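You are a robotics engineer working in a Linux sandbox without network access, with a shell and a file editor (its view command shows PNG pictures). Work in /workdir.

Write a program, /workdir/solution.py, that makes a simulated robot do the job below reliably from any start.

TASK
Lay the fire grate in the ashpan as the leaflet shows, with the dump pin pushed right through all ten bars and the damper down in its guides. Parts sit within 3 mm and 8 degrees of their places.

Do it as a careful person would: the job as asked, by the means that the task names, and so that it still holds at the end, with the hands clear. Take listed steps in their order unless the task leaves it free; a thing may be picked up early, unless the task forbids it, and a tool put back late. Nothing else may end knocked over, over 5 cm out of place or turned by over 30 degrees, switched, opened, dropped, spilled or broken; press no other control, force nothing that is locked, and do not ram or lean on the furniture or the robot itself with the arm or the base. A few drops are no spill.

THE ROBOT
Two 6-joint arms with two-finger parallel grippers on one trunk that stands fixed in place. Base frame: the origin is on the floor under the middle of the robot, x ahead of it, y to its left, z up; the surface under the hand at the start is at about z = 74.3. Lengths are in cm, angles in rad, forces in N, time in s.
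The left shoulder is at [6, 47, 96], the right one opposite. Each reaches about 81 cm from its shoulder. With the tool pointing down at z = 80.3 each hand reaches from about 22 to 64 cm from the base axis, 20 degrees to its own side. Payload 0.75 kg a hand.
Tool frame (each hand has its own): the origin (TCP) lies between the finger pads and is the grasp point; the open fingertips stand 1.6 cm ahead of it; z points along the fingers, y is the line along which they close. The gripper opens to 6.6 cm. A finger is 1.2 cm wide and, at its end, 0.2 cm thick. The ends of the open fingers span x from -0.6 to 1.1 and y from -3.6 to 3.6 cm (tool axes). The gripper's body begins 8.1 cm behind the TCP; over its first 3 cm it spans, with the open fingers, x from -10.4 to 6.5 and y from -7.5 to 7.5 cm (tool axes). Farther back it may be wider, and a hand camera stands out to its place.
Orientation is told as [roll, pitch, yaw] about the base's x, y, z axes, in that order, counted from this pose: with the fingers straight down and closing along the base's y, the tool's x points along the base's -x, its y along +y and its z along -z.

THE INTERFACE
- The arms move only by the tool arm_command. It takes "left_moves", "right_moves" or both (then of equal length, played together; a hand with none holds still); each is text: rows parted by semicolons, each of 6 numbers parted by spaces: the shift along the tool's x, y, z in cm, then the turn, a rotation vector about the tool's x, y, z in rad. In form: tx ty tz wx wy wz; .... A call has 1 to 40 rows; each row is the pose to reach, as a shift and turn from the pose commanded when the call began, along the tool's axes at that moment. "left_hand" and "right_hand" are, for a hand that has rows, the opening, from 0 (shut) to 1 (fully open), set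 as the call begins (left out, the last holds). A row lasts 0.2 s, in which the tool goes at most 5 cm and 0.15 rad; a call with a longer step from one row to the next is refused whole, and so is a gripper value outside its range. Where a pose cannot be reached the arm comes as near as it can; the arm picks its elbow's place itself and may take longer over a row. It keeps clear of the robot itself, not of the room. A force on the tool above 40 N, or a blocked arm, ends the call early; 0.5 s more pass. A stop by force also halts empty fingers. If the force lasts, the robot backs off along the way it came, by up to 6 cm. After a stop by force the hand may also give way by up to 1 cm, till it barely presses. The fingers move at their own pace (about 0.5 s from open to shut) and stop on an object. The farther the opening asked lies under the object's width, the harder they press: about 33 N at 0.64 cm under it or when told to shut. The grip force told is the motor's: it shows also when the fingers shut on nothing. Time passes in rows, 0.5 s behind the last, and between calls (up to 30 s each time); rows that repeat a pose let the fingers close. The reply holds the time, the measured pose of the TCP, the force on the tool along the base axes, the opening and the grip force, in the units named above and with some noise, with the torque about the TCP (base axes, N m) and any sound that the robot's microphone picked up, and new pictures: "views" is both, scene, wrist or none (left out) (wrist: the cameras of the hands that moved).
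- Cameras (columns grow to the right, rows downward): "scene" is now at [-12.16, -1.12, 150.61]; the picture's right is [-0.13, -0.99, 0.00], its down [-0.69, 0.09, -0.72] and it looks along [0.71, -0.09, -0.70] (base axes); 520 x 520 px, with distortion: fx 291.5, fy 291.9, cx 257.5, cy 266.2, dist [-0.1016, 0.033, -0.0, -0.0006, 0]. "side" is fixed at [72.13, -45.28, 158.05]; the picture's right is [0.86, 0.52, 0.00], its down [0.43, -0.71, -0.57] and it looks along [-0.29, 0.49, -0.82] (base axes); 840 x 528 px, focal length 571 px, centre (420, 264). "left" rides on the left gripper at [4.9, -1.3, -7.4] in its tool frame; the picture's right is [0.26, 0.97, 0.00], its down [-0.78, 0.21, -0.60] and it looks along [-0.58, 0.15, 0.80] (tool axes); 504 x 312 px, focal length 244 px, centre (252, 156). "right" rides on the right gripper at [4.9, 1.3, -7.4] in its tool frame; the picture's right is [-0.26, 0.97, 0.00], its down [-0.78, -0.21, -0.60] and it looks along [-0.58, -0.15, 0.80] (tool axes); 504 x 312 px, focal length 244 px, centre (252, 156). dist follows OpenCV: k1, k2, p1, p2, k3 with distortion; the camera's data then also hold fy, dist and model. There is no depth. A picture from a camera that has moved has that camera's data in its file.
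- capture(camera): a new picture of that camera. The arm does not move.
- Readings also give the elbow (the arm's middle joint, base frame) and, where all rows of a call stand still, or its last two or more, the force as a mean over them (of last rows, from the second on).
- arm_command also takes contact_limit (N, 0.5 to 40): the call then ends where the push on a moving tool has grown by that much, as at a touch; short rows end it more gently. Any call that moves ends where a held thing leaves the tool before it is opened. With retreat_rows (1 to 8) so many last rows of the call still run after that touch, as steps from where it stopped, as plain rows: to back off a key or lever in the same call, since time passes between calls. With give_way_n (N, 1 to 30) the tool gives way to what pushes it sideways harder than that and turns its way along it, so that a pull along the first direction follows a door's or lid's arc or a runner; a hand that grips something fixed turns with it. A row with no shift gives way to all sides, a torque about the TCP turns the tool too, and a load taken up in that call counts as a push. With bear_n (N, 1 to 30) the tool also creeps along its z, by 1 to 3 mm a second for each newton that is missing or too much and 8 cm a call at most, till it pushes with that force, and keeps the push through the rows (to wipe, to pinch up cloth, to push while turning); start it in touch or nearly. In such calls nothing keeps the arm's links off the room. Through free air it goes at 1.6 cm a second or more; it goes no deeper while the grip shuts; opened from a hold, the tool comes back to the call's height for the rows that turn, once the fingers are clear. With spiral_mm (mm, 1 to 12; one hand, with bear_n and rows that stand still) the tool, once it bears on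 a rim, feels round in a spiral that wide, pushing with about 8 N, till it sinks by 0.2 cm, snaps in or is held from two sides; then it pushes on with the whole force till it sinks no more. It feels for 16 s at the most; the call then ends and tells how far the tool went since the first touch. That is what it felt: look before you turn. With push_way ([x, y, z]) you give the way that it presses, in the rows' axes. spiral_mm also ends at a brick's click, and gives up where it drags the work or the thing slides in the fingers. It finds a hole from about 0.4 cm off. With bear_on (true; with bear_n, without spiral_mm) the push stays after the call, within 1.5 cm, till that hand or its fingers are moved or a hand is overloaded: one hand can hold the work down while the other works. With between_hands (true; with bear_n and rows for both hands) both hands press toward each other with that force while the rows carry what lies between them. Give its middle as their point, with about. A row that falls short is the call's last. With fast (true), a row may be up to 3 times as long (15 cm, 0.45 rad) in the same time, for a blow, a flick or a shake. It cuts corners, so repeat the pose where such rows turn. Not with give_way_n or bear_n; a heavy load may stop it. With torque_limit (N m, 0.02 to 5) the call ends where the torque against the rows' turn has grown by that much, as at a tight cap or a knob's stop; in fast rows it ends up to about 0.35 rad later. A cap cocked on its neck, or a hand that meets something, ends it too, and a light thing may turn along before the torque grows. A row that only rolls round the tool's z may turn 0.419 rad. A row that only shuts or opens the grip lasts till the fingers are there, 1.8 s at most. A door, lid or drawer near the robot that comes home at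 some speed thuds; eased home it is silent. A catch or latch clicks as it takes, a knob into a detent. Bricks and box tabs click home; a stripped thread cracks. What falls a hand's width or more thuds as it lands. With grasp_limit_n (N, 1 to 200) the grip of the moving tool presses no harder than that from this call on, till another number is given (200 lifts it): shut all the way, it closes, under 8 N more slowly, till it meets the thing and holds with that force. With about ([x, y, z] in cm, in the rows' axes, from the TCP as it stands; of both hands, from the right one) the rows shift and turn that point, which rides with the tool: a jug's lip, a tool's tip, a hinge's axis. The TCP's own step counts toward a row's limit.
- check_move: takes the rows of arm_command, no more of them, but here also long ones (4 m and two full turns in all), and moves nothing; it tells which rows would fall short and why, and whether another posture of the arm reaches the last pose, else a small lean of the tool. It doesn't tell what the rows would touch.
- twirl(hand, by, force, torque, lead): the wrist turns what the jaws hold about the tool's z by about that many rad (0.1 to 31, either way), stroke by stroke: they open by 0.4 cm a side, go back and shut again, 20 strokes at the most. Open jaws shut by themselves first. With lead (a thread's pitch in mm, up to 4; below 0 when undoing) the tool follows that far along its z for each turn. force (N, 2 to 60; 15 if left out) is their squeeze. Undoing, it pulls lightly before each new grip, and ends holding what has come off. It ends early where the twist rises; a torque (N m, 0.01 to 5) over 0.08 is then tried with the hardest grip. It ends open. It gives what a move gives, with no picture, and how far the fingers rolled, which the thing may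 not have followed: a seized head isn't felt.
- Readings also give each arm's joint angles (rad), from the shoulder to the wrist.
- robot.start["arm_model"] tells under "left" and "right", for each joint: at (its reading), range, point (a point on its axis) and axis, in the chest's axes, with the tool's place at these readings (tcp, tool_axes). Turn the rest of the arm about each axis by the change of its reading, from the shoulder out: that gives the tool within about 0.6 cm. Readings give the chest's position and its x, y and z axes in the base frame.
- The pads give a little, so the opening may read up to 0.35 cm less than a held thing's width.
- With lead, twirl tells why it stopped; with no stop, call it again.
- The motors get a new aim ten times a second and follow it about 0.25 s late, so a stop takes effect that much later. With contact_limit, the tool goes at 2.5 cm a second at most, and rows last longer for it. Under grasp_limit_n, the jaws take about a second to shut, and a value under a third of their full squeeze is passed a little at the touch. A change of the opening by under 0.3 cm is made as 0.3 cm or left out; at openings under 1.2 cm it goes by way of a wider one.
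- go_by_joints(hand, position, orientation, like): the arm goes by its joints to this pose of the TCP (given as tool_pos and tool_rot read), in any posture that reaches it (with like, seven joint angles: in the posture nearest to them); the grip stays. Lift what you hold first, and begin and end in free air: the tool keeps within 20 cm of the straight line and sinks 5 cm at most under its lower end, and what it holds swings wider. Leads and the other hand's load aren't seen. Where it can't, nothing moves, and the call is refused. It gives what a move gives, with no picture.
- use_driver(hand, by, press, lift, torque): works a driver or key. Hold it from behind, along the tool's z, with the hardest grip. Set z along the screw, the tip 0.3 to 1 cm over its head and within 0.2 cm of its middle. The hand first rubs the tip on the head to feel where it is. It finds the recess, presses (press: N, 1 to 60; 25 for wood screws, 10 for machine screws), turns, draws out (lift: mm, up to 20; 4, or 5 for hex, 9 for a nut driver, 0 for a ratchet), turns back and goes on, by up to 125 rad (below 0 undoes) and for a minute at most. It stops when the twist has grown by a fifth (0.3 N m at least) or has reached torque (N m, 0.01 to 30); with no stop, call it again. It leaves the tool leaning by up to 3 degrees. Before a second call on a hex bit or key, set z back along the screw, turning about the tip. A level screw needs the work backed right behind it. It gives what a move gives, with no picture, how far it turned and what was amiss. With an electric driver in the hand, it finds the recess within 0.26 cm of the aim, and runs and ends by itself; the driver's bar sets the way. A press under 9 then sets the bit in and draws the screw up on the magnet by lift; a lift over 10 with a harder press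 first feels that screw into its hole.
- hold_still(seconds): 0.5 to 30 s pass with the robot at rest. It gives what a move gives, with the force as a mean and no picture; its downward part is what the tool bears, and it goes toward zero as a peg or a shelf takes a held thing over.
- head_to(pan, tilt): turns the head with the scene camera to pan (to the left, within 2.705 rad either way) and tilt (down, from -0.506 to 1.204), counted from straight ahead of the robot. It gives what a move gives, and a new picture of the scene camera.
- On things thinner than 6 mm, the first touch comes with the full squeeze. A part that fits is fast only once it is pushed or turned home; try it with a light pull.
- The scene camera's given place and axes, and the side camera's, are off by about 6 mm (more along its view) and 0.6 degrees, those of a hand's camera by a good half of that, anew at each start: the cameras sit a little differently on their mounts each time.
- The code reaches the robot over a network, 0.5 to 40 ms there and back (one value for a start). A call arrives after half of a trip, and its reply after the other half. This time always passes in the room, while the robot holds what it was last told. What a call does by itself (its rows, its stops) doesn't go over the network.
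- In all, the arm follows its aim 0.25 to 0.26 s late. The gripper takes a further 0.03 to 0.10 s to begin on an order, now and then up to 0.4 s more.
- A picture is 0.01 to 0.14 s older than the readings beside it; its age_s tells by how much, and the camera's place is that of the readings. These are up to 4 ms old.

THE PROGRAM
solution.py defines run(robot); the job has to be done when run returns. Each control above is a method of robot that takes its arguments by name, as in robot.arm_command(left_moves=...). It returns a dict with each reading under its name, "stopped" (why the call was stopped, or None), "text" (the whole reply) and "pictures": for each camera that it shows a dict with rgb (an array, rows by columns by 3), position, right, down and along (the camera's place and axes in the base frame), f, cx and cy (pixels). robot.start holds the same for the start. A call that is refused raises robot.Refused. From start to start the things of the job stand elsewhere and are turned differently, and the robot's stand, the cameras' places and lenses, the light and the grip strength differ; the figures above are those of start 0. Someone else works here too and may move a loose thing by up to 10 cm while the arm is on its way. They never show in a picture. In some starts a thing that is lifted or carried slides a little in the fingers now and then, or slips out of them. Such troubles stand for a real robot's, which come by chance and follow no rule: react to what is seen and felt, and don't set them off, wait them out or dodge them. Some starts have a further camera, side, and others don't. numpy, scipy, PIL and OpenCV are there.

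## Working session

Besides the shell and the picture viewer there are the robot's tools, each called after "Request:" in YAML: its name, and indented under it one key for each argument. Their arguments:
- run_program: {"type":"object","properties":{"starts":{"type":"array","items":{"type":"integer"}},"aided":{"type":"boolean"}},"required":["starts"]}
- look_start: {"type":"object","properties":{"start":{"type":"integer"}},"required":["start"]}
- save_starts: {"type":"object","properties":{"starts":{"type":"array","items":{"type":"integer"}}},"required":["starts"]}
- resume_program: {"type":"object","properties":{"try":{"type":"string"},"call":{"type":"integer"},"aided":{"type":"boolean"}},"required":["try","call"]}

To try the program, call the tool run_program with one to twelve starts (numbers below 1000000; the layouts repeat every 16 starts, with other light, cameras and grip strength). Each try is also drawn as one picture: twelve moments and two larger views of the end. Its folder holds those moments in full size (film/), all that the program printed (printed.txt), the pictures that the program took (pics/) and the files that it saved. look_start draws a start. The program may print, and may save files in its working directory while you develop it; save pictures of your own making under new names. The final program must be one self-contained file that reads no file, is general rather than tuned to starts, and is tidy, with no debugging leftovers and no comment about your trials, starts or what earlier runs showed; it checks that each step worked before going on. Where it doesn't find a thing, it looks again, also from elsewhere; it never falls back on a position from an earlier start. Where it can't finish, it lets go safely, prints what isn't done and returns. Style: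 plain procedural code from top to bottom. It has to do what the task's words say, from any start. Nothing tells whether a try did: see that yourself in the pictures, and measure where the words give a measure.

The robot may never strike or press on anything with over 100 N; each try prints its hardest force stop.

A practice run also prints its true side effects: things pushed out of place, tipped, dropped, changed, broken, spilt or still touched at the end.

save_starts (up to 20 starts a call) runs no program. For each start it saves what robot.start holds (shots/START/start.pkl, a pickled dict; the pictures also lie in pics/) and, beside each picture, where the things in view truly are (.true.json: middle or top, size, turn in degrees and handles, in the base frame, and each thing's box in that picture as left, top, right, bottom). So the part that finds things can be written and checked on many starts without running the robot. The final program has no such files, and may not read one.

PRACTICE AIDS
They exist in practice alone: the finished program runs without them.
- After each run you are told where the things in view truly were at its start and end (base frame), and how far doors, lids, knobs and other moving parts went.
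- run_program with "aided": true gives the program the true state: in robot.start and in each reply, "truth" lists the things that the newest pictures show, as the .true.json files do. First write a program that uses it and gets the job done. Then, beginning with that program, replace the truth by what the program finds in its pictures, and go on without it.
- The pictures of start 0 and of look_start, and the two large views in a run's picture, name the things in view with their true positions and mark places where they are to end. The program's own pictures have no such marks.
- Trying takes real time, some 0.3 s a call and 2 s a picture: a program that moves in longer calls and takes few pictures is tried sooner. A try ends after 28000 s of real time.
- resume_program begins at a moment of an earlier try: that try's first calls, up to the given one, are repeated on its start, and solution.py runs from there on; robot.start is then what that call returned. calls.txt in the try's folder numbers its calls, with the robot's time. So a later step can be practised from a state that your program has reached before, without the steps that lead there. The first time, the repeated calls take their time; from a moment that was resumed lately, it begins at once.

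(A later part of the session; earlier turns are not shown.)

```bash
cd /workdir; python3 -c "
import pickle,json,glob
for s in range(16):
    th={}
    for f in glob.glob(f'shots/{s}/pics/*.true.json'):
        for t in json.load(open(f))['things']:
            th[(t['name'],tuple(t['centre']))]=t
    print('---',s)
    for k in sorted(th):
        t=th[k]; print('  ',t['name'],t['centre'],t['size'],t['yaw'],t['tilt'],t['foot_top_z'], {a:b for a,b in t.items() if a not in ('name','centre','size','yaw','tilt','foot_top_z','box')} or '')
"
```

```text
--- 0
   ashpan [45.6, 0.0, 79.0] [18.0, 14.2, 7.0] -90.0 0 [75.5, 82.5] 
   damper [32.9, -10.9, 77.4] [12.0, 2.4, 4.4] 52.0 13 [75.0, 79.8] 
   dump pin [33.4, 13.5, 77.2] [1.6, 1.6, 21.8] 0.0 90 [76.3, 78.1] 
   fire bar [46.0, -24.4, 76.7] [0.9, 12.4, 2.4] -90.0 0 [75.5, 77.9] 
   fire bar [46.0, -21.5, 76.7] [0.9, 12.4, 2.4] -90.0 0 [75.5, 77.9] 
   fire bar [46.0, -18.6, 76.7] [0.9, 12.4, 2.4] -90.0 0 [75.5, 77.9] 
   fire bar [46.0, -15.7, 76.7] [0.9, 12.4, 2.4] -90.0 0 [75.5, 77.9] 
   fire bar [46.0, -12.8, 76.7] [0.9, 12.4, 2.4] -90.0 0 [75.5, 77.9] 
   fire bar [46.0, 12.8, 76.7] [0.9, 12.4, 2.4] -90.0 0 [75.5, 77.9] 
   fire bar [46.0, 15.7, 76.7] [0.9, 12.4, 2.4] -90.0 0 [75.5, 77.9] 
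   fire bar [46.0, 18.6, 76.7] [0.9, 12.4, 2.4] -90.0 0 [75.5, 77.9] 
   fire bar [46.0, 21.5, 76.7] [0.9, 12.4, 2.4] -90.0 0 [75.5, 77.9] 
   fire bar [46.0, 24.4, 76.7] [0.9, 12.4, 2.4] -90.0 0 [75.5, 77.9] 
   grate kit board [46.0, 0.0, 75.9] [54.0, 32.0, 3.2] -90.0 0 [74.3, 77.5] 
   notched bearer [58.5, -13.5, 77.4] [19.0, 0.6, 3.8] -90.0 0 [75.5, 79.3] 
   notched bearer [58.5, 13.5, 77.4] [19.0, 0.6, 3.8] -90.0 0 [75.5, 79.3] 
--- 1
   damper [30.8, -11.3, 76.0] [12.0, 2.4, 4.4] 93.0 22 [73.5, 78.5] 
   dump pin [33.4, 13.5, 77.2] [1.6, 1.6, 21.8] 0.0 90 [76.3, 78.1] 
   fire bar [46.0, -24.4, 76.7] [0.9, 12.4, 2.4] -90.0 0 [75.5, 77.9] 
   fire bar [46.0, -21.5, 76.7] [0.9, 12.4, 2.4] -90.0 0 [75.5, 77.9] 
   fire bar [46.0, -18.6, 76.7] [0.9, 12.4, 2.4] -90.0 0 [75.5, 77.9] 
   fire bar [46.0, -15.7, 76.7] [0.9, 12.4, 2.4] -90.0 0 [75.5, 77.9] 
   fire bar [46.0, -12.8, 76.7] [0.9, 12.4, 2.4] -90.0 0 [75.5, 77.9] 
   fire bar [46.0, 12.8, 76.7] [0.9, 12.4, 2.4] -90.0 0 [75.5, 77.9] 
   fire bar [46.0, 15.7, 76.7] [0.9, 12.4, 2.4] -90.0 0 [75.5, 77.9] 
   fire bar [46.0, 18.6, 76.7] [0.9, 12.4, 2.4] -90.0 0 [75.5, 77.9] 
   fire bar [46.0, 21.5, 76.7] [0.9, 12.4, 2.4] -90.0 0 [75.5, 77.9] 
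   fire bar [46.0, 24.4, 76.7] [0.9, 12.4, 2.4] -90.0 0 [75.5, 77.9] 
   grease cup [32.5, 31.5, 75.8] [2.9, 2.9, 3.6] -90.0 0 [74.0, 77.6] 
   notched bearer [58.5, -13.5, 77.4] [19.0, 0.6, 3.8] -90.0 0 [75.5, 79.3] 
   notched bearer [58.5, 13.5, 77.4] [19.0, 0.6, 3.8] -90.0 0 [75.5, 79.3] 
   safety valve [40.5, 31.5, 76.9] [3.8, 3.8, 5.8] -90.0 0 [74.0, 79.8] 
--- 2
   ashpan [45.6, -5.0, 79.0] [18.0, 14.2, 7.0] -90.0 0 [75.5, 82.5] 
   damper [27.9, -19.4, 75.7] [12.0, 2.4, 4.4] -40.0 111 [69.9, 81.5] 
   dump pin [33.4, 8.5, 77.2] [1.6, 1.6, 21.8] 0.0 90 [76.3, 78.1] 
   fire bar [46.0, -29.4, 76.7] [0.9, 12.4, 2.4] -90.0 0 [75.5, 77.9] 
   fire bar [46.0, -26.5, 76.7] [0.9, 12.4, 2.4] -90.0 0 [75.5, 77.9] 
   fire bar [46.0, -23.6, 76.7] [0.9, 12.4, 2.4] -90.0 0 [75.5, 77.9] 
   fire bar [46.0, -20.7, 76.7] [0.9, 12.4, 2.4] -90.0 0 [75.5, 77.9] 
   fire bar [46.0, -17.8, 76.7] [0.9, 12.4, 2.4] -90.0 0 [75.5, 77.9] 
   fire bar [46.0, 7.8, 76.7] [0.9, 12.4, 2.4] -90.0 0 [75.5, 77.9] 
   fire bar [46.0, 10.7, 76.7] [0.9, 12.4, 2.4] -90.0 0 [75.5, 77.9] 
   fire bar [46.0, 13.6, 76.7] [0.9, 12.4, 2.4] -90.0 0 [75.5, 77.9] 
   fire bar [46.0, 16.5, 76.7] [0.9, 12.4, 2.4] -90.0 0 [75.5, 77.9] 
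   fire bar [46.0, 19.4, 76.7] [0.9, 12.4, 2.4] -90.0 0 [75.5, 77.9] 
   grate kit board [46.0, -5.0, 75.9] [54.0, 32.0, 3.2] -90.0 0 [74.3, 77.5] 
   notched bearer [58.5, -18.5, 77.4] [19.0, 0.6, 3.8] -90.0 0 [75.5, 79.3] 
   notched bearer [58.5, 8.5, 77.4] [19.0, 0.6, 3.8] -90.0 0 [75.5, 79.3] 
--- 3
   damper [38.0, -15.4, 77.4] [12.0, 2.4, 4.4] 59.0 13 [75.0, 79.8] 
   dump pin [38.4, 8.5, 77.2] [1.6, 1.6, 21.8] 0.0 90 [76.3, 78.1] 
   fire bar [48.3, 23.4, 74.6] [0.9, 12.4, 2.4] 90.0 99 [74.0, 75.3] 
   fire bar [51.0, -29.4, 76.7] [0.9, 12.4, 2.4] -90.0 0 [75.5, 77.9] 
   fire bar [51.0, -26.5, 76.7] [0.9, 12.4, 2.4] -90.0 0 [75.5, 77.9] 
   fire bar [51.0, -23.6, 76.7] [0.9, 12.4, 2.4] -90.0 0 [75.5, 77.9] 
   fire bar [51.0, -20.7, 76.7] [0.9, 12.4, 2.4] -90.0 0 [75.5, 77.9] 
   fire bar [51.0, -17.8, 76.7] [0.9, 12.4, 2.4] -90.0 0 [75.5, 77.9] 
   fire bar [51.0, 7.8, 76.7] [0.9, 12.4, 2.4] -90.0 0 [75.5, 77.9] 
   fire bar [51.0, 10.7, 76.7] [0.9, 12.4, 2.4] -90.0 0 [75.5, 77.9] 
   fire bar [51.0, 13.6, 76.7] [0.9, 12.4, 2.4] -90.0 0 [75.5, 77.9] 
   fire bar [51.0, 16.5, 76.7] [0.9, 12.4, 2.4] -90.0 0 [75.5, 77.9] 
   grease cup [37.5, 26.5, 75.8] [2.9, 2.9, 3.6] -90.0 0 [74.0, 77.6] 
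   notched bearer [63.5, -18.5, 77.4] [19.0, 0.6, 3.8] -90.0 0 [75.5, 79.3] 
   notched bearer [63.5, 8.5, 77.4] [19.0, 0.6, 3.8] -90.0 0 [75.5, 79.3] 
   safety valve [45.5, 26.5, 76.9] [3.8, 3.8, 5.8] -90.0 0 [74.0, 79.8] 
--- 4
   damper [37.5, -2.6, 75.1] [12.0, 2.4, 4.4] -110.0 73 [72.3, 78.0] 
   dump pin [43.4, 18.5, 77.2] [1.6, 1.6, 21.8] 0.0 90 [76.3, 78.1] 
   fire bar [56.0, -19.4, 76.7] [0.9, 12.4, 2.4] -90.0 0 [75.5, 77.9] 
   fire bar [56.0, -16.5, 76.7] [0.9, 12.4, 2.4] -90.0 0 [75.5, 77.9] 
   fire bar [56.0, -13.6, 76.7] [0.9, 12.4, 2.4] -90.0 0 [75.5, 77.9] 
   fire bar [56.0, -10.7, 76.7] [0.9, 12.4, 2.4] -90.0 0 [75.5, 77.9] 
   fire bar [56.0, -7.8, 76.7] [0.9, 12.4, 2.4] -90.0 0 [75.5, 77.9] 
   fire bar [56.0, 17.8, 76.7] [0.9, 12.4, 2.4] -90.0 0 [75.5, 77.9] 
   fire bar [56.0, 20.7, 76.7] [0.9, 12.4, 2.4] -90.0 0 [75.5, 77.9] 
   fire bar [56.0, 23.6, 76.7] [0.9, 12.4, 2.4] -90.0 0 [75.5, 77.9] 
   fire bar [56.0, 26.5, 76.7] [0.9, 12.4, 2.4] -90.0 0 [75.5, 77.9] 
   fire bar [56.0, 29.4, 76.7] [0.9, 12.4, 2.4] -90.0 0 [75.5, 77.9] 
   grease cup [42.5, 36.5, 75.8] [2.9, 2.9, 3.6] -90.0 0 [74.0, 77.6] 
   notched bearer [68.5, -8.5, 77.4] [19.0, 0.6, 3.8] -90.0 0 [75.5, 79.3] 
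   notched bearer [68.5, 18.5, 77.4] [19.0, 0.6, 3.8] -90.0 0 [75.5, 79.3] 
   safety valve [50.5, 36.5, 76.9] [3.8, 3.8, 5.8] -90.0 0 [74.0, 79.8] 
--- 5
   ashpan [45.6, 0.0, 79.0] [18.0, 14.2, 7.0] -90.0 0 [75.5, 82.5] 
   damper [32.7, -12.3, 77.3] [12.0, 2.4, 4.4] 97.0 17 [74.9, 79.8] 
   dump pin [33.4, 13.5, 77.2] [1.6, 1.6, 21.8] 0.0 90 [76.3, 78.1] 
   fire bar [46.0, -24.4, 76.7] [0.9, 12.4, 2.4] -90.0 0 [75.5, 77.9] 
   fire bar [46.0, -21.5, 76.7] [0.9, 12.4, 2.4] -90.0 0 [75.5, 77.9] 
   fire bar [46.0, -18.6, 76.7] [0.9, 12.4, 2.4] -90.0 0 [75.5, 77.9] 
   fire bar [46.0, -15.7, 76.7] [0.9, 12.4, 2.4] -90.0 0 [75.5, 77.9] 
   fire bar [46.0, -12.8, 76.7] [0.9, 12.4, 2.4] -90.0 0 [75.5, 77.9] 
   fire bar [46.0, 12.8, 76.7] [0.9, 12.4, 2.4] -90.0 0 [75.5, 77.9] 
   fire bar [46.0, 15.7, 76.7] [0.9, 12.4, 2.4] -90.0 0 [75.5, 77.9] 
   fire bar [46.0, 18.6, 76.7] [0.9, 12.4, 2.4] -90.0 0 [75.5, 77.9] 
   fire bar [46.0, 21.5, 76.7] [0.9, 12.4, 2.4] -90.0 0 [75.5, 77.9] 
   fire bar [46.0, 24.4, 76.7] [0.9, 12.4, 2.4] -90.0 0 [75.5, 77.9] 
   grate kit board [46.0, 0.0, 75.9] [54.0, 32.0, 3.2] -90.0 0 [74.3, 77.5] 
   notched bearer [58.5, -13.5, 77.4] [19.0, 0.6, 3.8] -90.0 0 [75.5, 79.3] 
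   notched bearer [58.5, 13.5, 77.4] [19.0, 0.6, 3.8] -90.0 0 [75.5, 79.3] 
--- 6
   ashpan [45.6, -5.0, 79.0] [18.0, 14.2, 7.0] -90.0 0 [75.5, 82.5] 
   damper [30.6, -15.3, 76.2] [12.0, 2.4, 4.4] 120.0 39 [72.7, 79.8] 
   dump pin [33.4, 8.5, 77.2] [1.6, 1.6, 21.8] 0.0 90 [76.3, 78.1] 
   fire bar [46.0, -29.4, 76.7] [0.9, 12.4, 2.4] -90.0 0 [75.5, 77.9] 
   fire bar [46.0, -26.5, 76.7] [0.9, 12.4, 2.4] -90.0 0 [75.5, 77.9] 
   fire bar [46.0, -23.6, 76.7] [0.9, 12.4, 2.4] -90.0 0 [75.5, 77.9] 
   fire bar [46.0, -20.7, 76.7] [0.9, 12.4, 2.4] -90.0 0 [75.5, 77.9] 
   fire bar [46.0, -17.8, 76.7] [0.9, 12.4, 2.4] -90.0 0 [75.5, 77.9] 
   fire bar [46.0, 7.8, 76.7] [0.9, 12.4, 2.4] -90.0 0 [75.5, 77.9] 
   fire bar [46.0, 10.7, 76.7] [0.9, 12.4, 2.4] -90.0 0 [75.5, 77.9] 
   fire bar [46.0, 13.6, 76.7] [0.9, 12.4, 2.4] -90.0 0 [75.5, 77.9] 
   fire bar [46.0, 16.5, 76.7] [0.9, 12.4, 2.4] -90.0 0 [75.5, 77.9] 
   fire bar [46.0, 19.4, 76.7] [0.9, 12.4, 2.4] -90.0 0 [75.5, 77.9] 
   grease cup [32.5, 26.5, 75.8] [2.9, 2.9, 3.6] -90.0 0 [74.0, 77.6] 
   notched bearer [58.5, -18.5, 77.4] [19.0, 0.6, 3.8] -90.0 0 [75.5, 79.3] 
   notched bearer [58.5, 8.5, 77.4] [19.0, 0.6, 3.8] -90.0 0 [75.5, 79.3] 
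--- 7
   ashpan [45.6, 5.0, 79.0] [18.0, 14.2, 7.0] -90.0 0 [75.5, 82.5] 
   damper [32.4, -3.1, 76.3] [12.0, 2.4, 4.4] 58.0 47 [74.0, 78.7] 
   dump pin [33.4, 18.5, 77.2] [1.6, 1.6, 21.8] 0.0 90 [76.3, 78.1] 
   fire bar [46.0, -19.4, 76.7] [0.9, 12.4, 2.4] -90.0 0 [75.5, 77.9] 
   fire bar [46.0, -16.5, 76.7] [0.9, 12.4, 2.4] -90.0 0 [75.5, 77.9] 
   fire bar [46.0, -13.6, 76.7] [0.9, 12.4, 2.4] -90.0 0 [75.5, 77.9] 
   fire bar [46.0, -10.7, 76.7] [0.9, 12.4, 2.4] -90.0 0 [75.5, 77.9] 
   fire bar [46.0, -7.8, 76.7] [0.9, 12.4, 2.4] -90.0 0 [75.5, 77.9] 
   fire bar [46.0, 17.8, 76.7] [0.9, 12.4, 2.4] -90.0 0 [75.5, 77.9] 
   fire bar [46.0, 20.7, 76.7] [0.9, 12.4, 2.4] -90.0 0 [75.5, 77.9] 
   fire bar [46.0, 23.6, 76.7] [0.9, 12.4, 2.4] -90.0 0 [75.5, 77.9] 
   fire bar [46.0, 26.5, 76.7] [0.9, 12.4, 2.4] -90.0 0 [75.5, 77.9] 
   fire bar [46.0, 29.4, 76.7] [0.9, 12.4, 2.4] -90.0 0 [75.5, 77.9] 
   notched bearer [58.5, -8.5, 77.4] [19.0, 0.6, 3.8] -90.0 0 [75.5, 79.3] 
   notched bearer [58.5, 18.5, 77.4] [19.0, 0.6, 3.8] -90.0 0 [75.5, 79.3] 
   safety valve [40.5, 36.5, 76.9] [3.8, 3.8, 5.8] -90.0 0 [74.0, 79.8] 
--- 8
   ashpan [45.6, -5.0, 79.0] [18.0, 14.2, 7.0] -90.0 0 [75.5, 82.5] 
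   damper [33.4, -20.0, 77.7] [12.0, 2.4, 4.4] -90.0 2 [75.4, 79.9] 
   dump pin [33.4, 8.5, 77.2] [1.6, 1.6, 21.8] 0.0 90 [76.3, 78.1] 
   fire bar [46.0, -26.5, 76.7] [0.9, 12.4, 2.4] -90.0 0 [75.5, 77.9] 
   fire bar [46.0, -23.6, 76.7] [0.9, 12.4, 2.4] -90.0 0 [75.5, 77.9] 
   fire bar [46.0, -20.7, 76.7] [0.9, 12.4, 2.4] -90.0 0 [75.5, 77.9] 
   fire bar [46.0, -17.8, 76.7] [0.9, 12.4, 2.4] -90.0 0 [75.5, 77.9] 
   fire bar [46.0, 7.8, 76.7] [0.9, 12.4, 2.4] -90.0 0 [75.5, 77.9] 
   fire bar [46.0, 10.7, 76.7] [0.9, 12.4, 2.4] -90.0 0 [75.5, 77.9] 
   fire bar [46.0, 13.6, 76.7] [0.9, 12.4, 2.4] -90.0 0 [75.5, 77.9] 
   fire bar [46.0, 16.5, 76.7] [0.9, 12.4, 2.4] -90.0 0 [75.5, 77.9] 
   fire bar [46.0, 19.4, 76.7] [0.9, 12.4, 2.4] -90.0 0 [75.5, 77.9] 
   fire bar [52.8, -31.2, 76.7] [0.9, 12.4, 2.4] -82.0 0 [75.5, 77.9] 
   grease cup [32.5, 26.5, 75.8] [2.9, 2.9, 3.6] -90.0 0 [74.0, 77.6] 
   notched bearer [58.5, -18.5, 77.4] [19.0, 0.6, 3.8] -90.0 0 [75.5, 79.3] 
   notched bearer [58.5, 8.5, 77.4] [19.0, 0.6, 3.8] -90.0 0 [75.5, 79.3] 
--- 9
   ashpan [45.6, 0.0, 79.0] [18.0, 14.2, 7.0] -90.0 0 [75.5, 82.5] 
   damper [29.1, -11.4, 75.4] [12.0, 2.4, 4.4] -125.0 69 [73.5, 77.3] 
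   dump pin [33.4, 13.5, 77.2] [1.6, 1.6, 21.8] 0.0 90 [76.3, 78.1] 
   fire bar [46.0, -24.4, 76.7] [0.9, 12.4, 2.4] -90.0 0 [75.5, 77.9] 
   fire bar [46.0, -21.5, 76.7] [0.9, 12.4, 2.4] -90.0 0 [75.5, 77.9] 
   fire bar [46.0, -18.6, 76.7] [0.9, 12.4, 2.4] -90.0 0 [75.5, 77.9] 
   fire bar [46.0, -15.7, 76.7] [0.9, 12.4, 2.4] -90.0 0 [75.5, 77.9] 
   fire bar [46.0, -12.8, 76.7] [0.9, 12.4, 2.4] -90.0 0 [75.5, 77.9] 
   fire bar [46.0, 12.8, 76.7] [0.9, 12.4, 2.4] -90.0 0 [75.5, 77.9] 
   fire bar [46.0, 15.7, 76.7] [0.9, 12.4, 2.4] -90.0 0 [75.5, 77.9] 
   fire bar [46.0, 18.6, 76.7] [0.9, 12.4, 2.4] -90.0 0 [75.5, 77.9] 
   fire bar [46.0, 21.5, 76.7] [0.9, 12.4, 2.4] -90.0 0 [75.5, 77.9] 
   fire bar [46.0, 24.4, 76.7] [0.9, 12.4, 2.4] -90.0 0 [75.5, 77.9] 
   notched bearer [58.5, -13.5, 77.4] [19.0, 0.6, 3.8] -90.0 0 [75.5, 79.3] 
   notched bearer [58.5, 13.5, 77.4] [19.0, 0.6, 3.8] -90.0 0 [75.5, 79.3] 
   safety valve [40.5, 31.5, 76.9] [3.8, 3.8, 5.8] -90.0 0 [74.0, 79.8] 
--- 10
   ashpan [45.6, -5.0, 79.0] [18.0, 14.2, 7.0] -90.0 0 [75.5, 82.5] 
   damper [33.4, -20.0, 77.7] [12.0, 2.4, 4.4] -90.0 2 [75.4, 79.9] 
   dump pin [33.4, 8.5, 77.2] [1.6, 1.6, 21.8] 0.0 90 [76.3, 78.1] 
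   fire bar [46.0, -29.4, 76.7] [0.9, 12.4, 2.4] -90.0 0 [75.5, 77.9] 
   fire bar [46.0, -26.5, 76.7] [0.9, 12.4, 2.4] -90.0 0 [75.5, 77.9] 
   fire bar [46.0, -23.6, 76.7] [0.9, 12.4, 2.4] -90.0 0 [75.5, 77.9] 
   fire bar [46.0, -20.7, 76.7] [0.9, 12.4, 2.4] -90.0 0 [75.5, 77.9] 
   fire bar [46.0, -17.8, 76.7] [0.9, 12.4, 2.4] -90.0 0 [75.5, 77.9] 
   fire bar [46.0, 7.8, 76.7] [0.9, 12.4, 2.4] -90.0 0 [75.5, 77.9] 
   fire bar [46.0, 10.7, 76.7] [0.9, 12.4, 2.4] -90.0 0 [75.5, 77.9] 
   fire bar [46.0, 13.6, 76.7] [0.9, 12.4, 2.4] -90.0 0 [75.5, 77.9] 
   fire bar [46.0, 16.5, 76.7] [0.9, 12.4, 2.4] -90.0 0 [75.5, 77.9] 
   fire bar [46.0, 19.4, 76.7] [0.9, 12.4, 2.4] -90.0 0 [75.5, 77.9] 
   grate kit board [46.0, -5.0, 75.9] [54.0, 32.0, 3.2] -90.0 0 [74.3, 77.5] 
   notched bearer [58.5, -18.5, 77.4] [19.0, 0.6, 3.8] -90.0 0 [75.5, 79.3] 
   notched bearer [58.5, 8.5, 77.4] [19.0, 0.6, 3.8] -90.0 0 [75.5, 79.3] 
--- 11
   damper [34.9, -12.5, 75.4] [12.0, 2.4, 4.4] -79.0 69 [73.5, 77.3] 
   dump pin [38.4, 8.5, 77.2] [1.6, 1.6, 21.8] 0.0 90 [76.3, 78.1] 
   fire bar [51.0, -29.4, 76.7] [0.9, 12.4, 2.4] -90.0 0 [75.5, 77.9] 
   fire bar [51.0, -26.5, 76.7] [0.9, 12.4, 2.4] -90.0 0 [75.5, 77.9] 
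   fire bar [51.0, -23.6, 76.7] [0.9, 12.4, 2.4] -90.0 0 [75.5, 77.9] 
   fire bar [51.0, -20.7, 76.7] [0.9, 12.4, 2.4] -90.0 0 [75.5, 77.9] 
   fire bar [51.0, -17.8, 76.7] [0.9, 12.4, 2.4] -90.0 0 [75.5, 77.9] 
   fire bar [51.0, 7.8, 76.7] [0.9, 12.4, 2.4] -90.0 0 [75.5, 77.9] 
   fire bar [51.0, 10.7, 76.7] [0.9, 12.4, 2.4] -90.0 0 [75.5, 77.9] 
   fire bar [51.0, 13.6, 76.7] [0.9, 12.4, 2.4] -90.0 0 [75.5, 77.9] 
   fire bar [51.0, 16.5, 76.7] [0.9, 12.4, 2.4] -90.0 0 [75.5, 77.9] 
   fire bar [51.0, 19.4, 76.7] [0.9, 12.4, 2.4] -90.0 0 [75.5, 77.9] 
   grease cup [37.5, 26.5, 75.8] [2.9, 2.9, 3.6] -90.0 0 [74.0, 77.6] 
   notched bearer [63.5, -18.5, 77.4] [19.0, 0.6, 3.8] -90.0 0 [75.5, 79.3] 
   notched bearer [63.5, 8.5, 77.4] [19.0, 0.6, 3.8] -90.0 0 [75.5, 79.3] 
   safety valve [45.5, 26.5, 76.9] [3.8, 3.8, 5.8] -90.0 0 [74.0, 79.8] 
--- 12
   ashpan [45.6, 5.0, 79.0] [18.0, 14.2, 7.0] -90.0 0 [75.5, 82.5] 
   damper [33.5, -3.4, 76.3] [12.0, 2.4, 4.4] 99.0 47 [74.0, 78.7] 
   dump pin [33.4, 18.5, 77.2] [1.6, 1.6, 21.8] 0.0 90 [76.3, 78.1] 
   fire bar [46.0, -19.4, 76.7] [0.9, 12.4, 2.4] -90.0 0 [75.5, 77.9] 
   fire bar [46.0, -16.5, 76.7] [0.9, 12.4, 2.4] -90.0 0 [75.5, 77.9] 
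   fire bar [46.0, -13.6, 76.7] [0.9, 12.4, 2.4] -90.0 0 [75.5, 77.9] 
   fire bar [46.0, -10.7, 76.7] [0.9, 12.4, 2.4] -90.0 0 [75.5, 77.9] 
   fire bar [46.0, -7.8, 76.7] [0.9, 12.4, 2.4] -90.0 0 [75.5, 77.9] 
   fire bar [46.0, 17.8, 76.7] [0.9, 12.4, 2.4] -90.0 0 [75.5, 77.9] 
   fire bar [46.0, 20.7, 76.7] [0.9, 12.4, 2.4] -90.0 0 [75.5, 77.9] 
   fire bar [46.0, 23.6, 76.7] [0.9, 12.4, 2.4] -90.0 0 [75.5, 77.9] 
   fire bar [46.0, 26.5, 76.7] [0.9, 12.4, 2.4] -90.0 0 [75.5, 77.9] 
   fire bar [46.0, 29.4, 76.7] [0.9, 12.4, 2.4] -90.0 0 [75.5, 77.9] 
   grate kit board [46.0, 5.0, 75.9] [54.0, 32.0, 3.2] -90.0 0 [74.3, 77.5] 
   notched bearer [58.5, -8.5, 77.4] [19.0, 0.6, 3.8] -90.0 0 [75.5, 79.3] 
   notched bearer [58.5, 18.5, 77.4] [19.0, 0.6, 3.8] -90.0 0 [75.5, 79.3] 
--- 13
   ashpan [45.6, 0.0, 79.0] [18.0, 14.2, 7.0] -90.0 0 [75.5, 82.5] 
   damper [33.4, -15.0, 77.7] [12.0, 2.4, 4.4] -90.0 2 [75.4, 79.9] 
   dump pin [33.4, 13.5, 77.2] [1.6, 1.6, 21.8] 0.0 90 [76.3, 78.1] 
   fire bar [46.0, -24.4, 76.7] [0.9, 12.4, 2.4] -90.0 0 [75.5, 77.9] 
   fire bar [46.0, -21.5, 76.7] [0.9, 12.4, 2.4] -90.0 0 [75.5, 77.9] 
   fire bar [46.0, -18.6, 76.7] [0.9, 12.4, 2.4] -90.0 0 [75.5, 77.9] 
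   fire bar [46.0, -15.7, 76.7] [0.9, 12.4, 2.4] -90.0 0 [75.5, 77.9] 
   fire bar [46.0, -12.8, 76.7] [0.9, 12.4, 2.4] -90.0 0 [75.5, 77.9] 
   fire bar [46.0, 12.8, 76.7] [0.9, 12.4, 2.4] -90.0 0 [75.5, 77.9] 
   fire bar [46.0, 15.7, 76.7] [0.9, 12.4, 2.4] -90.0 0 [75.5, 77.9] 
   fire bar [46.0, 18.6, 76.7] [0.9, 12.4, 2.4] -90.0 0 [75.5, 77.9] 
   fire bar [46.0, 21.5, 76.7] [0.9, 12.4, 2.4] -90.0 0 [75.5, 77.9] 
   fire bar [46.0, 24.4, 76.7] [0.9, 12.4, 2.4] -90.0 0 [75.5, 77.9] 
   grate kit board [46.0, 0.0, 75.9] [54.0, 32.0, 3.2] -90.0 0 [74.3, 77.5] 
   notched bearer [58.5, -13.5, 77.4] [19.0, 0.6, 3.8] -90.0 0 [75.5, 79.3] 
   notched bearer [58.5, 13.5, 77.4] [19.0, 0.6, 3.8] -90.0 0 [75.5, 79.3] 
--- 14
   ashpan [45.6, 0.0, 79.0] [18.0, 14.2, 7.0] -90.0 0 [75.5, 82.5] 
   damper [33.4, -15.0, 77.7] [12.0, 2.4, 4.4] -90.0 2 [75.4, 79.9] 
   dump pin [33.4, 13.5, 77.2] [1.6, 1.6, 21.8] 0.0 90 [76.3, 78.1] 
   fire bar [43.2, -11.2, 76.7] [0.9, 12.4, 2.4] 92.0 0 [75.5, 77.9] 
   fire bar [46.0, -24.4, 76.7] [0.9, 12.4, 2.4] -90.0 0 [75.5, 77.9] 
   fire bar [46.0, -21.5, 76.7] [0.9, 12.4, 2.4] -90.0 0 [75.5, 77.9] 
   fire bar [46.0, -18.6, 76.7] [0.9, 12.4, 2.4] -90.0 0 [75.5, 77.9] 
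   fire bar [46.0, -15.7, 76.7] [0.9, 12.4, 2.4] -90.0 0 [75.5, 77.9] 
   fire bar [46.0, 12.8, 76.7] [0.9, 12.4, 2.4] -90.0 0 [75.5, 77.9] 
   fire bar [46.0, 15.7, 76.7] [0.9, 12.4, 2.4] -90.0 0 [75.5, 77.9] 
   fire bar [46.0, 18.6, 76.7] [0.9, 12.4, 2.4] -90.0 0 [75.5, 77.9] 
   fire bar [46.0, 21.5, 76.7] [0.9, 12.4, 2.4] -90.0 0 [75.5, 77.9] 
   fire bar [46.0, 24.4, 76.7] [0.9, 12.4, 2.4] -90.0 0 [75.5, 77.9] 
   grate kit board [46.0, 0.0, 75.9] [54.0, 32.0, 3.2] -90.0 0 [74.3, 77.5] 
   notched bearer [58.5, -13.5, 77.4] [19.0, 0.6, 3.8] -90.0 0 [75.5, 79.3] 
   notched bearer [58.5, 13.5, 77.4] [19.0, 0.6, 3.8] -90.0 0 [75.5, 79.3] 
--- 15
   damper [33.6, -2.6, 77.7] [12.0, 2.4, 4.4] -92.0 2 [75.4, 79.9] 
   dump pin [33.4, 18.5, 77.2] [1.6, 1.6, 21.8] 0.0 90 [76.3, 78.1] 
   fire bar [46.0, -19.4, 76.7] [0.9, 12.4, 2.4] -90.0 0 [75.5, 77.9] 
   fire bar [46.0, -16.5, 76.7] [0.9, 12.4, 2.4] -90.0 0 [75.5, 77.9] 
   fire bar [46.0, -13.6, 76.7] [0.9, 12.4, 2.4] -90.0 0 [75.5, 77.9] 
   fire bar [46.0, -10.7, 76.7] [0.9, 12.4, 2.4] -90.0 0 [75.5, 77.9] 
   fire bar [46.0, -7.8, 76.7] [0.9, 12.4, 2.4] -90.0 0 [75.5, 77.9] 
   fire bar [46.0, 17.8, 76.7] [0.9, 12.4, 2.4] -90.0 0 [75.5, 77.9] 
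   fire bar [46.0, 20.7, 76.7] [0.9, 12.4, 2.4] -90.0 0 [75.5, 77.9] 
   fire bar [46.0, 23.6, 76.7] [0.9, 12.4, 2.4] -90.0 0 [75.5, 77.9] 
   fire bar [46.0, 26.5, 76.7] [0.9, 12.4, 2.4] -90.0 0 [75.5, 77.9] 
   fire bar [46.0, 29.4, 76.7] [0.9, 12.4, 2.4] -90.0 0 [75.5, 77.9] 
   grease cup [32.5, 36.5, 75.8] [2.9, 2.9, 3.6] -90.0 0 [74.0, 77.6] 
   notched bearer [58.5, -8.5, 77.4] [19.0, 0.6, 3.8] -90.0 0 [75.5, 79.3] 
   notched bearer [58.5, 18.5, 77.4] [19.0, 0.6, 3.8] -90.0 0 [75.5, 79.3] 
   safety valve [40.5, 36.5, 76.9] [3.8, 3.8, 5.8] -90.0 0 [74.0, 79.8] 
```

```bash
cd /workdir; mkdir -p tmp; cat > up.py <<'E'
import sys,cv2
# usage: up.py in out scale [x0 y0 x1 y1]
a=sys.argv
im=cv2.imread(a[1]); s=float(a[3])
if len(a)>4:
    x0,y0,x1,y1=map(int,a[4:8]); im=im[y0:y1,x0:x1]
cv2.imwrite(a[2],cv2.resize(im,None,fx=s,fy=s,interpolation=cv2.INTER_CUBIC))
E
python3 up.py shots/0/pics/000_side.png tmp/a.png 3 240 140 620 490
python3 - <<'E'
import cv2
im=cv2.imread('/workdir/shots/0/pics/000_side.png')[230:528,480:840]
im=cv2.rotate(im,cv2.ROTATE_90_COUNTERCLOCKWISE)
cv2.imwrite('/workdir/tmp/b.png',cv2.resize(im,None,fx=3,fy=3,interpolation=cv2.INTER_CUBIC))
E
```

```text
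(no output)
```

View /workdir/tmp/a.png

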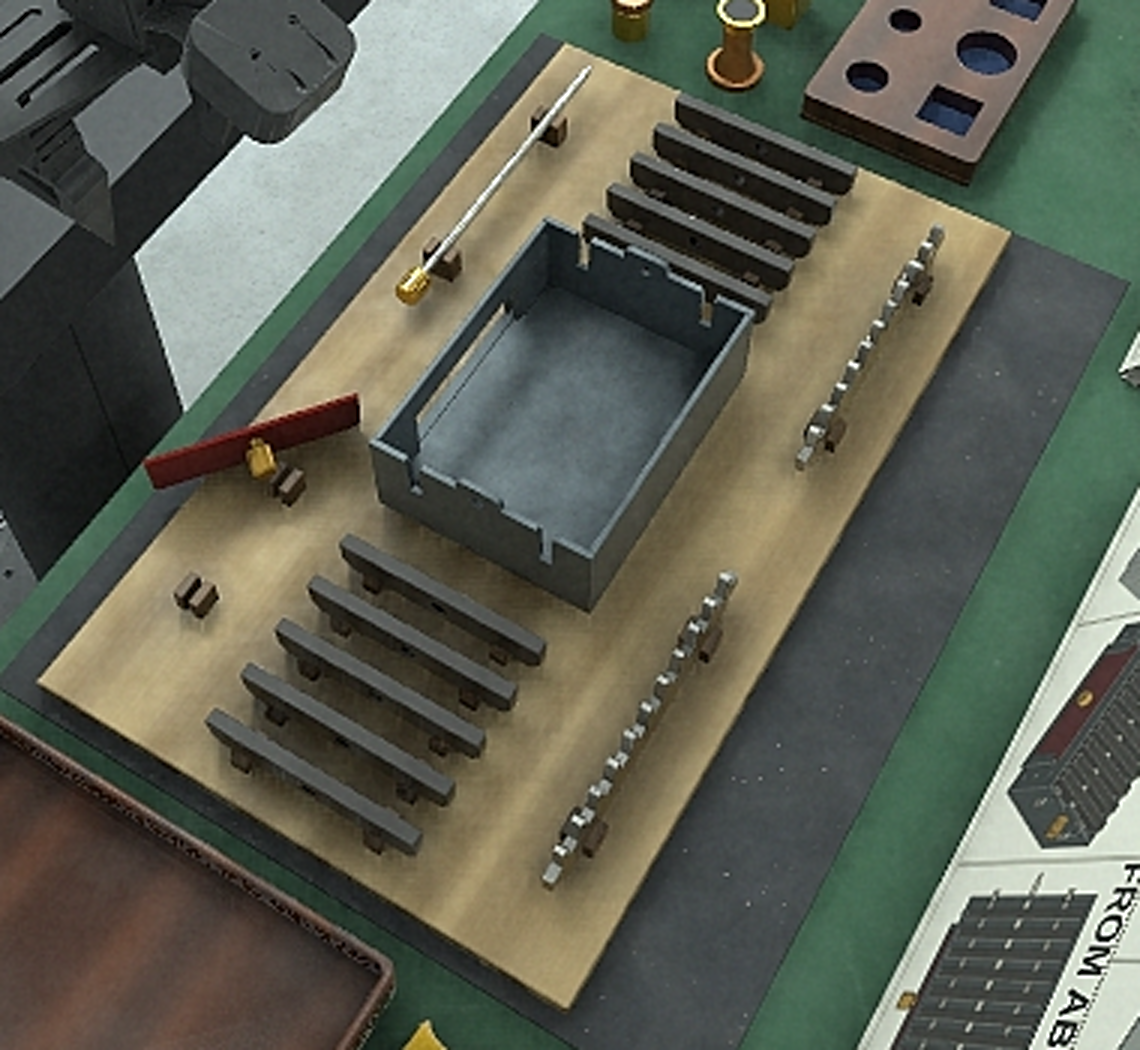

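View /workdir/tmp/b.png

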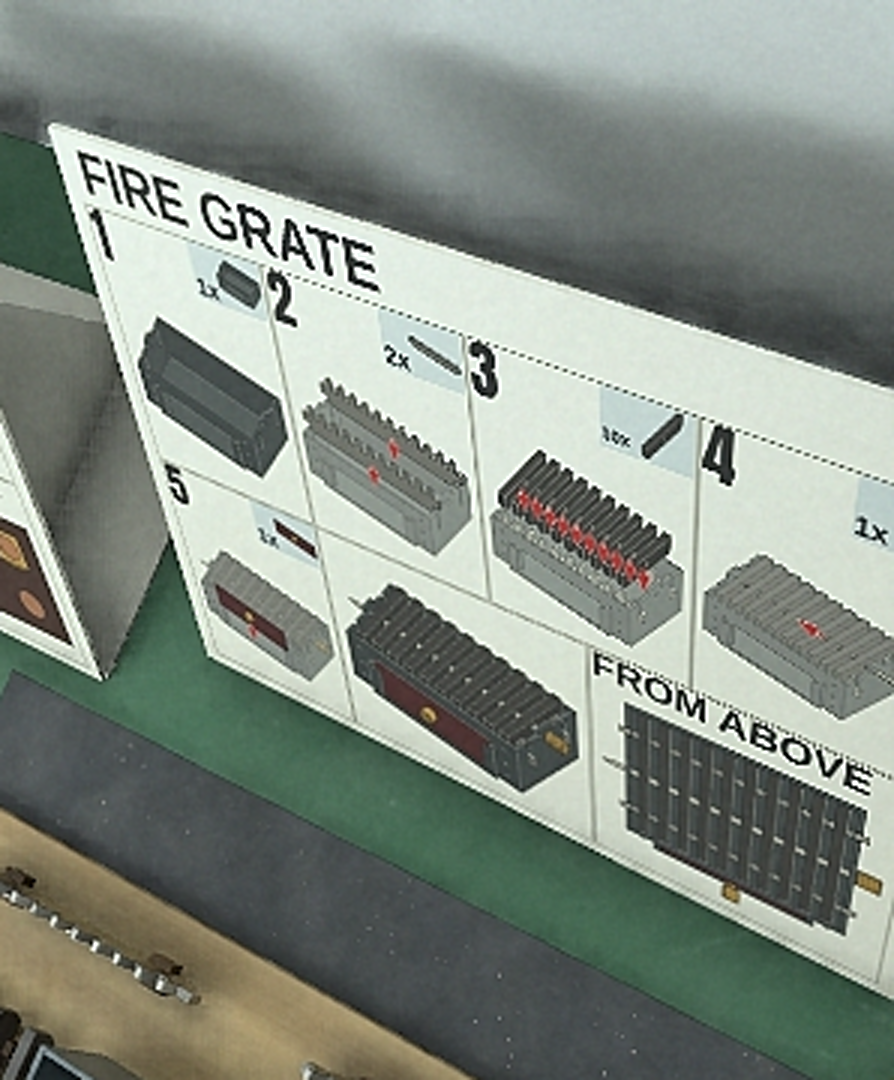

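```bash
cd /workdir; python3 - <<'E'
import cv2,json,numpy as np,pickle
def proj(p,X):
    d=np.array(X)-p['position']; z=d@p['along']
    return np.array([p['cx']+p['f']*(d@p['right'])/z,p['cy']+p['f']*(d@p['down'])/z]),z
tiles=[]
for s in range(16):
    d=pickle.load(open(f'shots/{s}/start.pkl','rb'))
    th=json.load(open(f'shots/{s}/pics/000_side.true.json'))['things']
    pin=[t for t in json.load(open(f'shots/{s}/pics/000_scene.true.json'))['things']+th if t['name']=='dump pin'][0]['centre']
    c=[pin[0]+12.6,pin[1]-13.5,77]
    p=d['pictures']['side']; uv,z=proj(p,c); r=int(p['f']*31/z)
    im=cv2.copyMakeBorder(p['rgb'][:,:,::-1],400,400,400,400,cv2.BORDER_CONSTANT)
    u,v=int(uv[0])+400,int(uv[1])+400
    t=cv2.resize(im[v-r:v+r,u-r:u+r],(700,700),interpolation=cv2.INTER_CUBIC)
    cv2.putText(t,str(s),(10,40),0,1.3,(0,255,255),2); tiles.append(t)
for k in range(4):
    T=tiles[4*k:4*k+4]
    cv2.imwrite(f'tmp/m{k}.png',np.vstack([np.hstack(T[:2]),np.hstack(T[2:])]))
E
```

```text
(no output)
```

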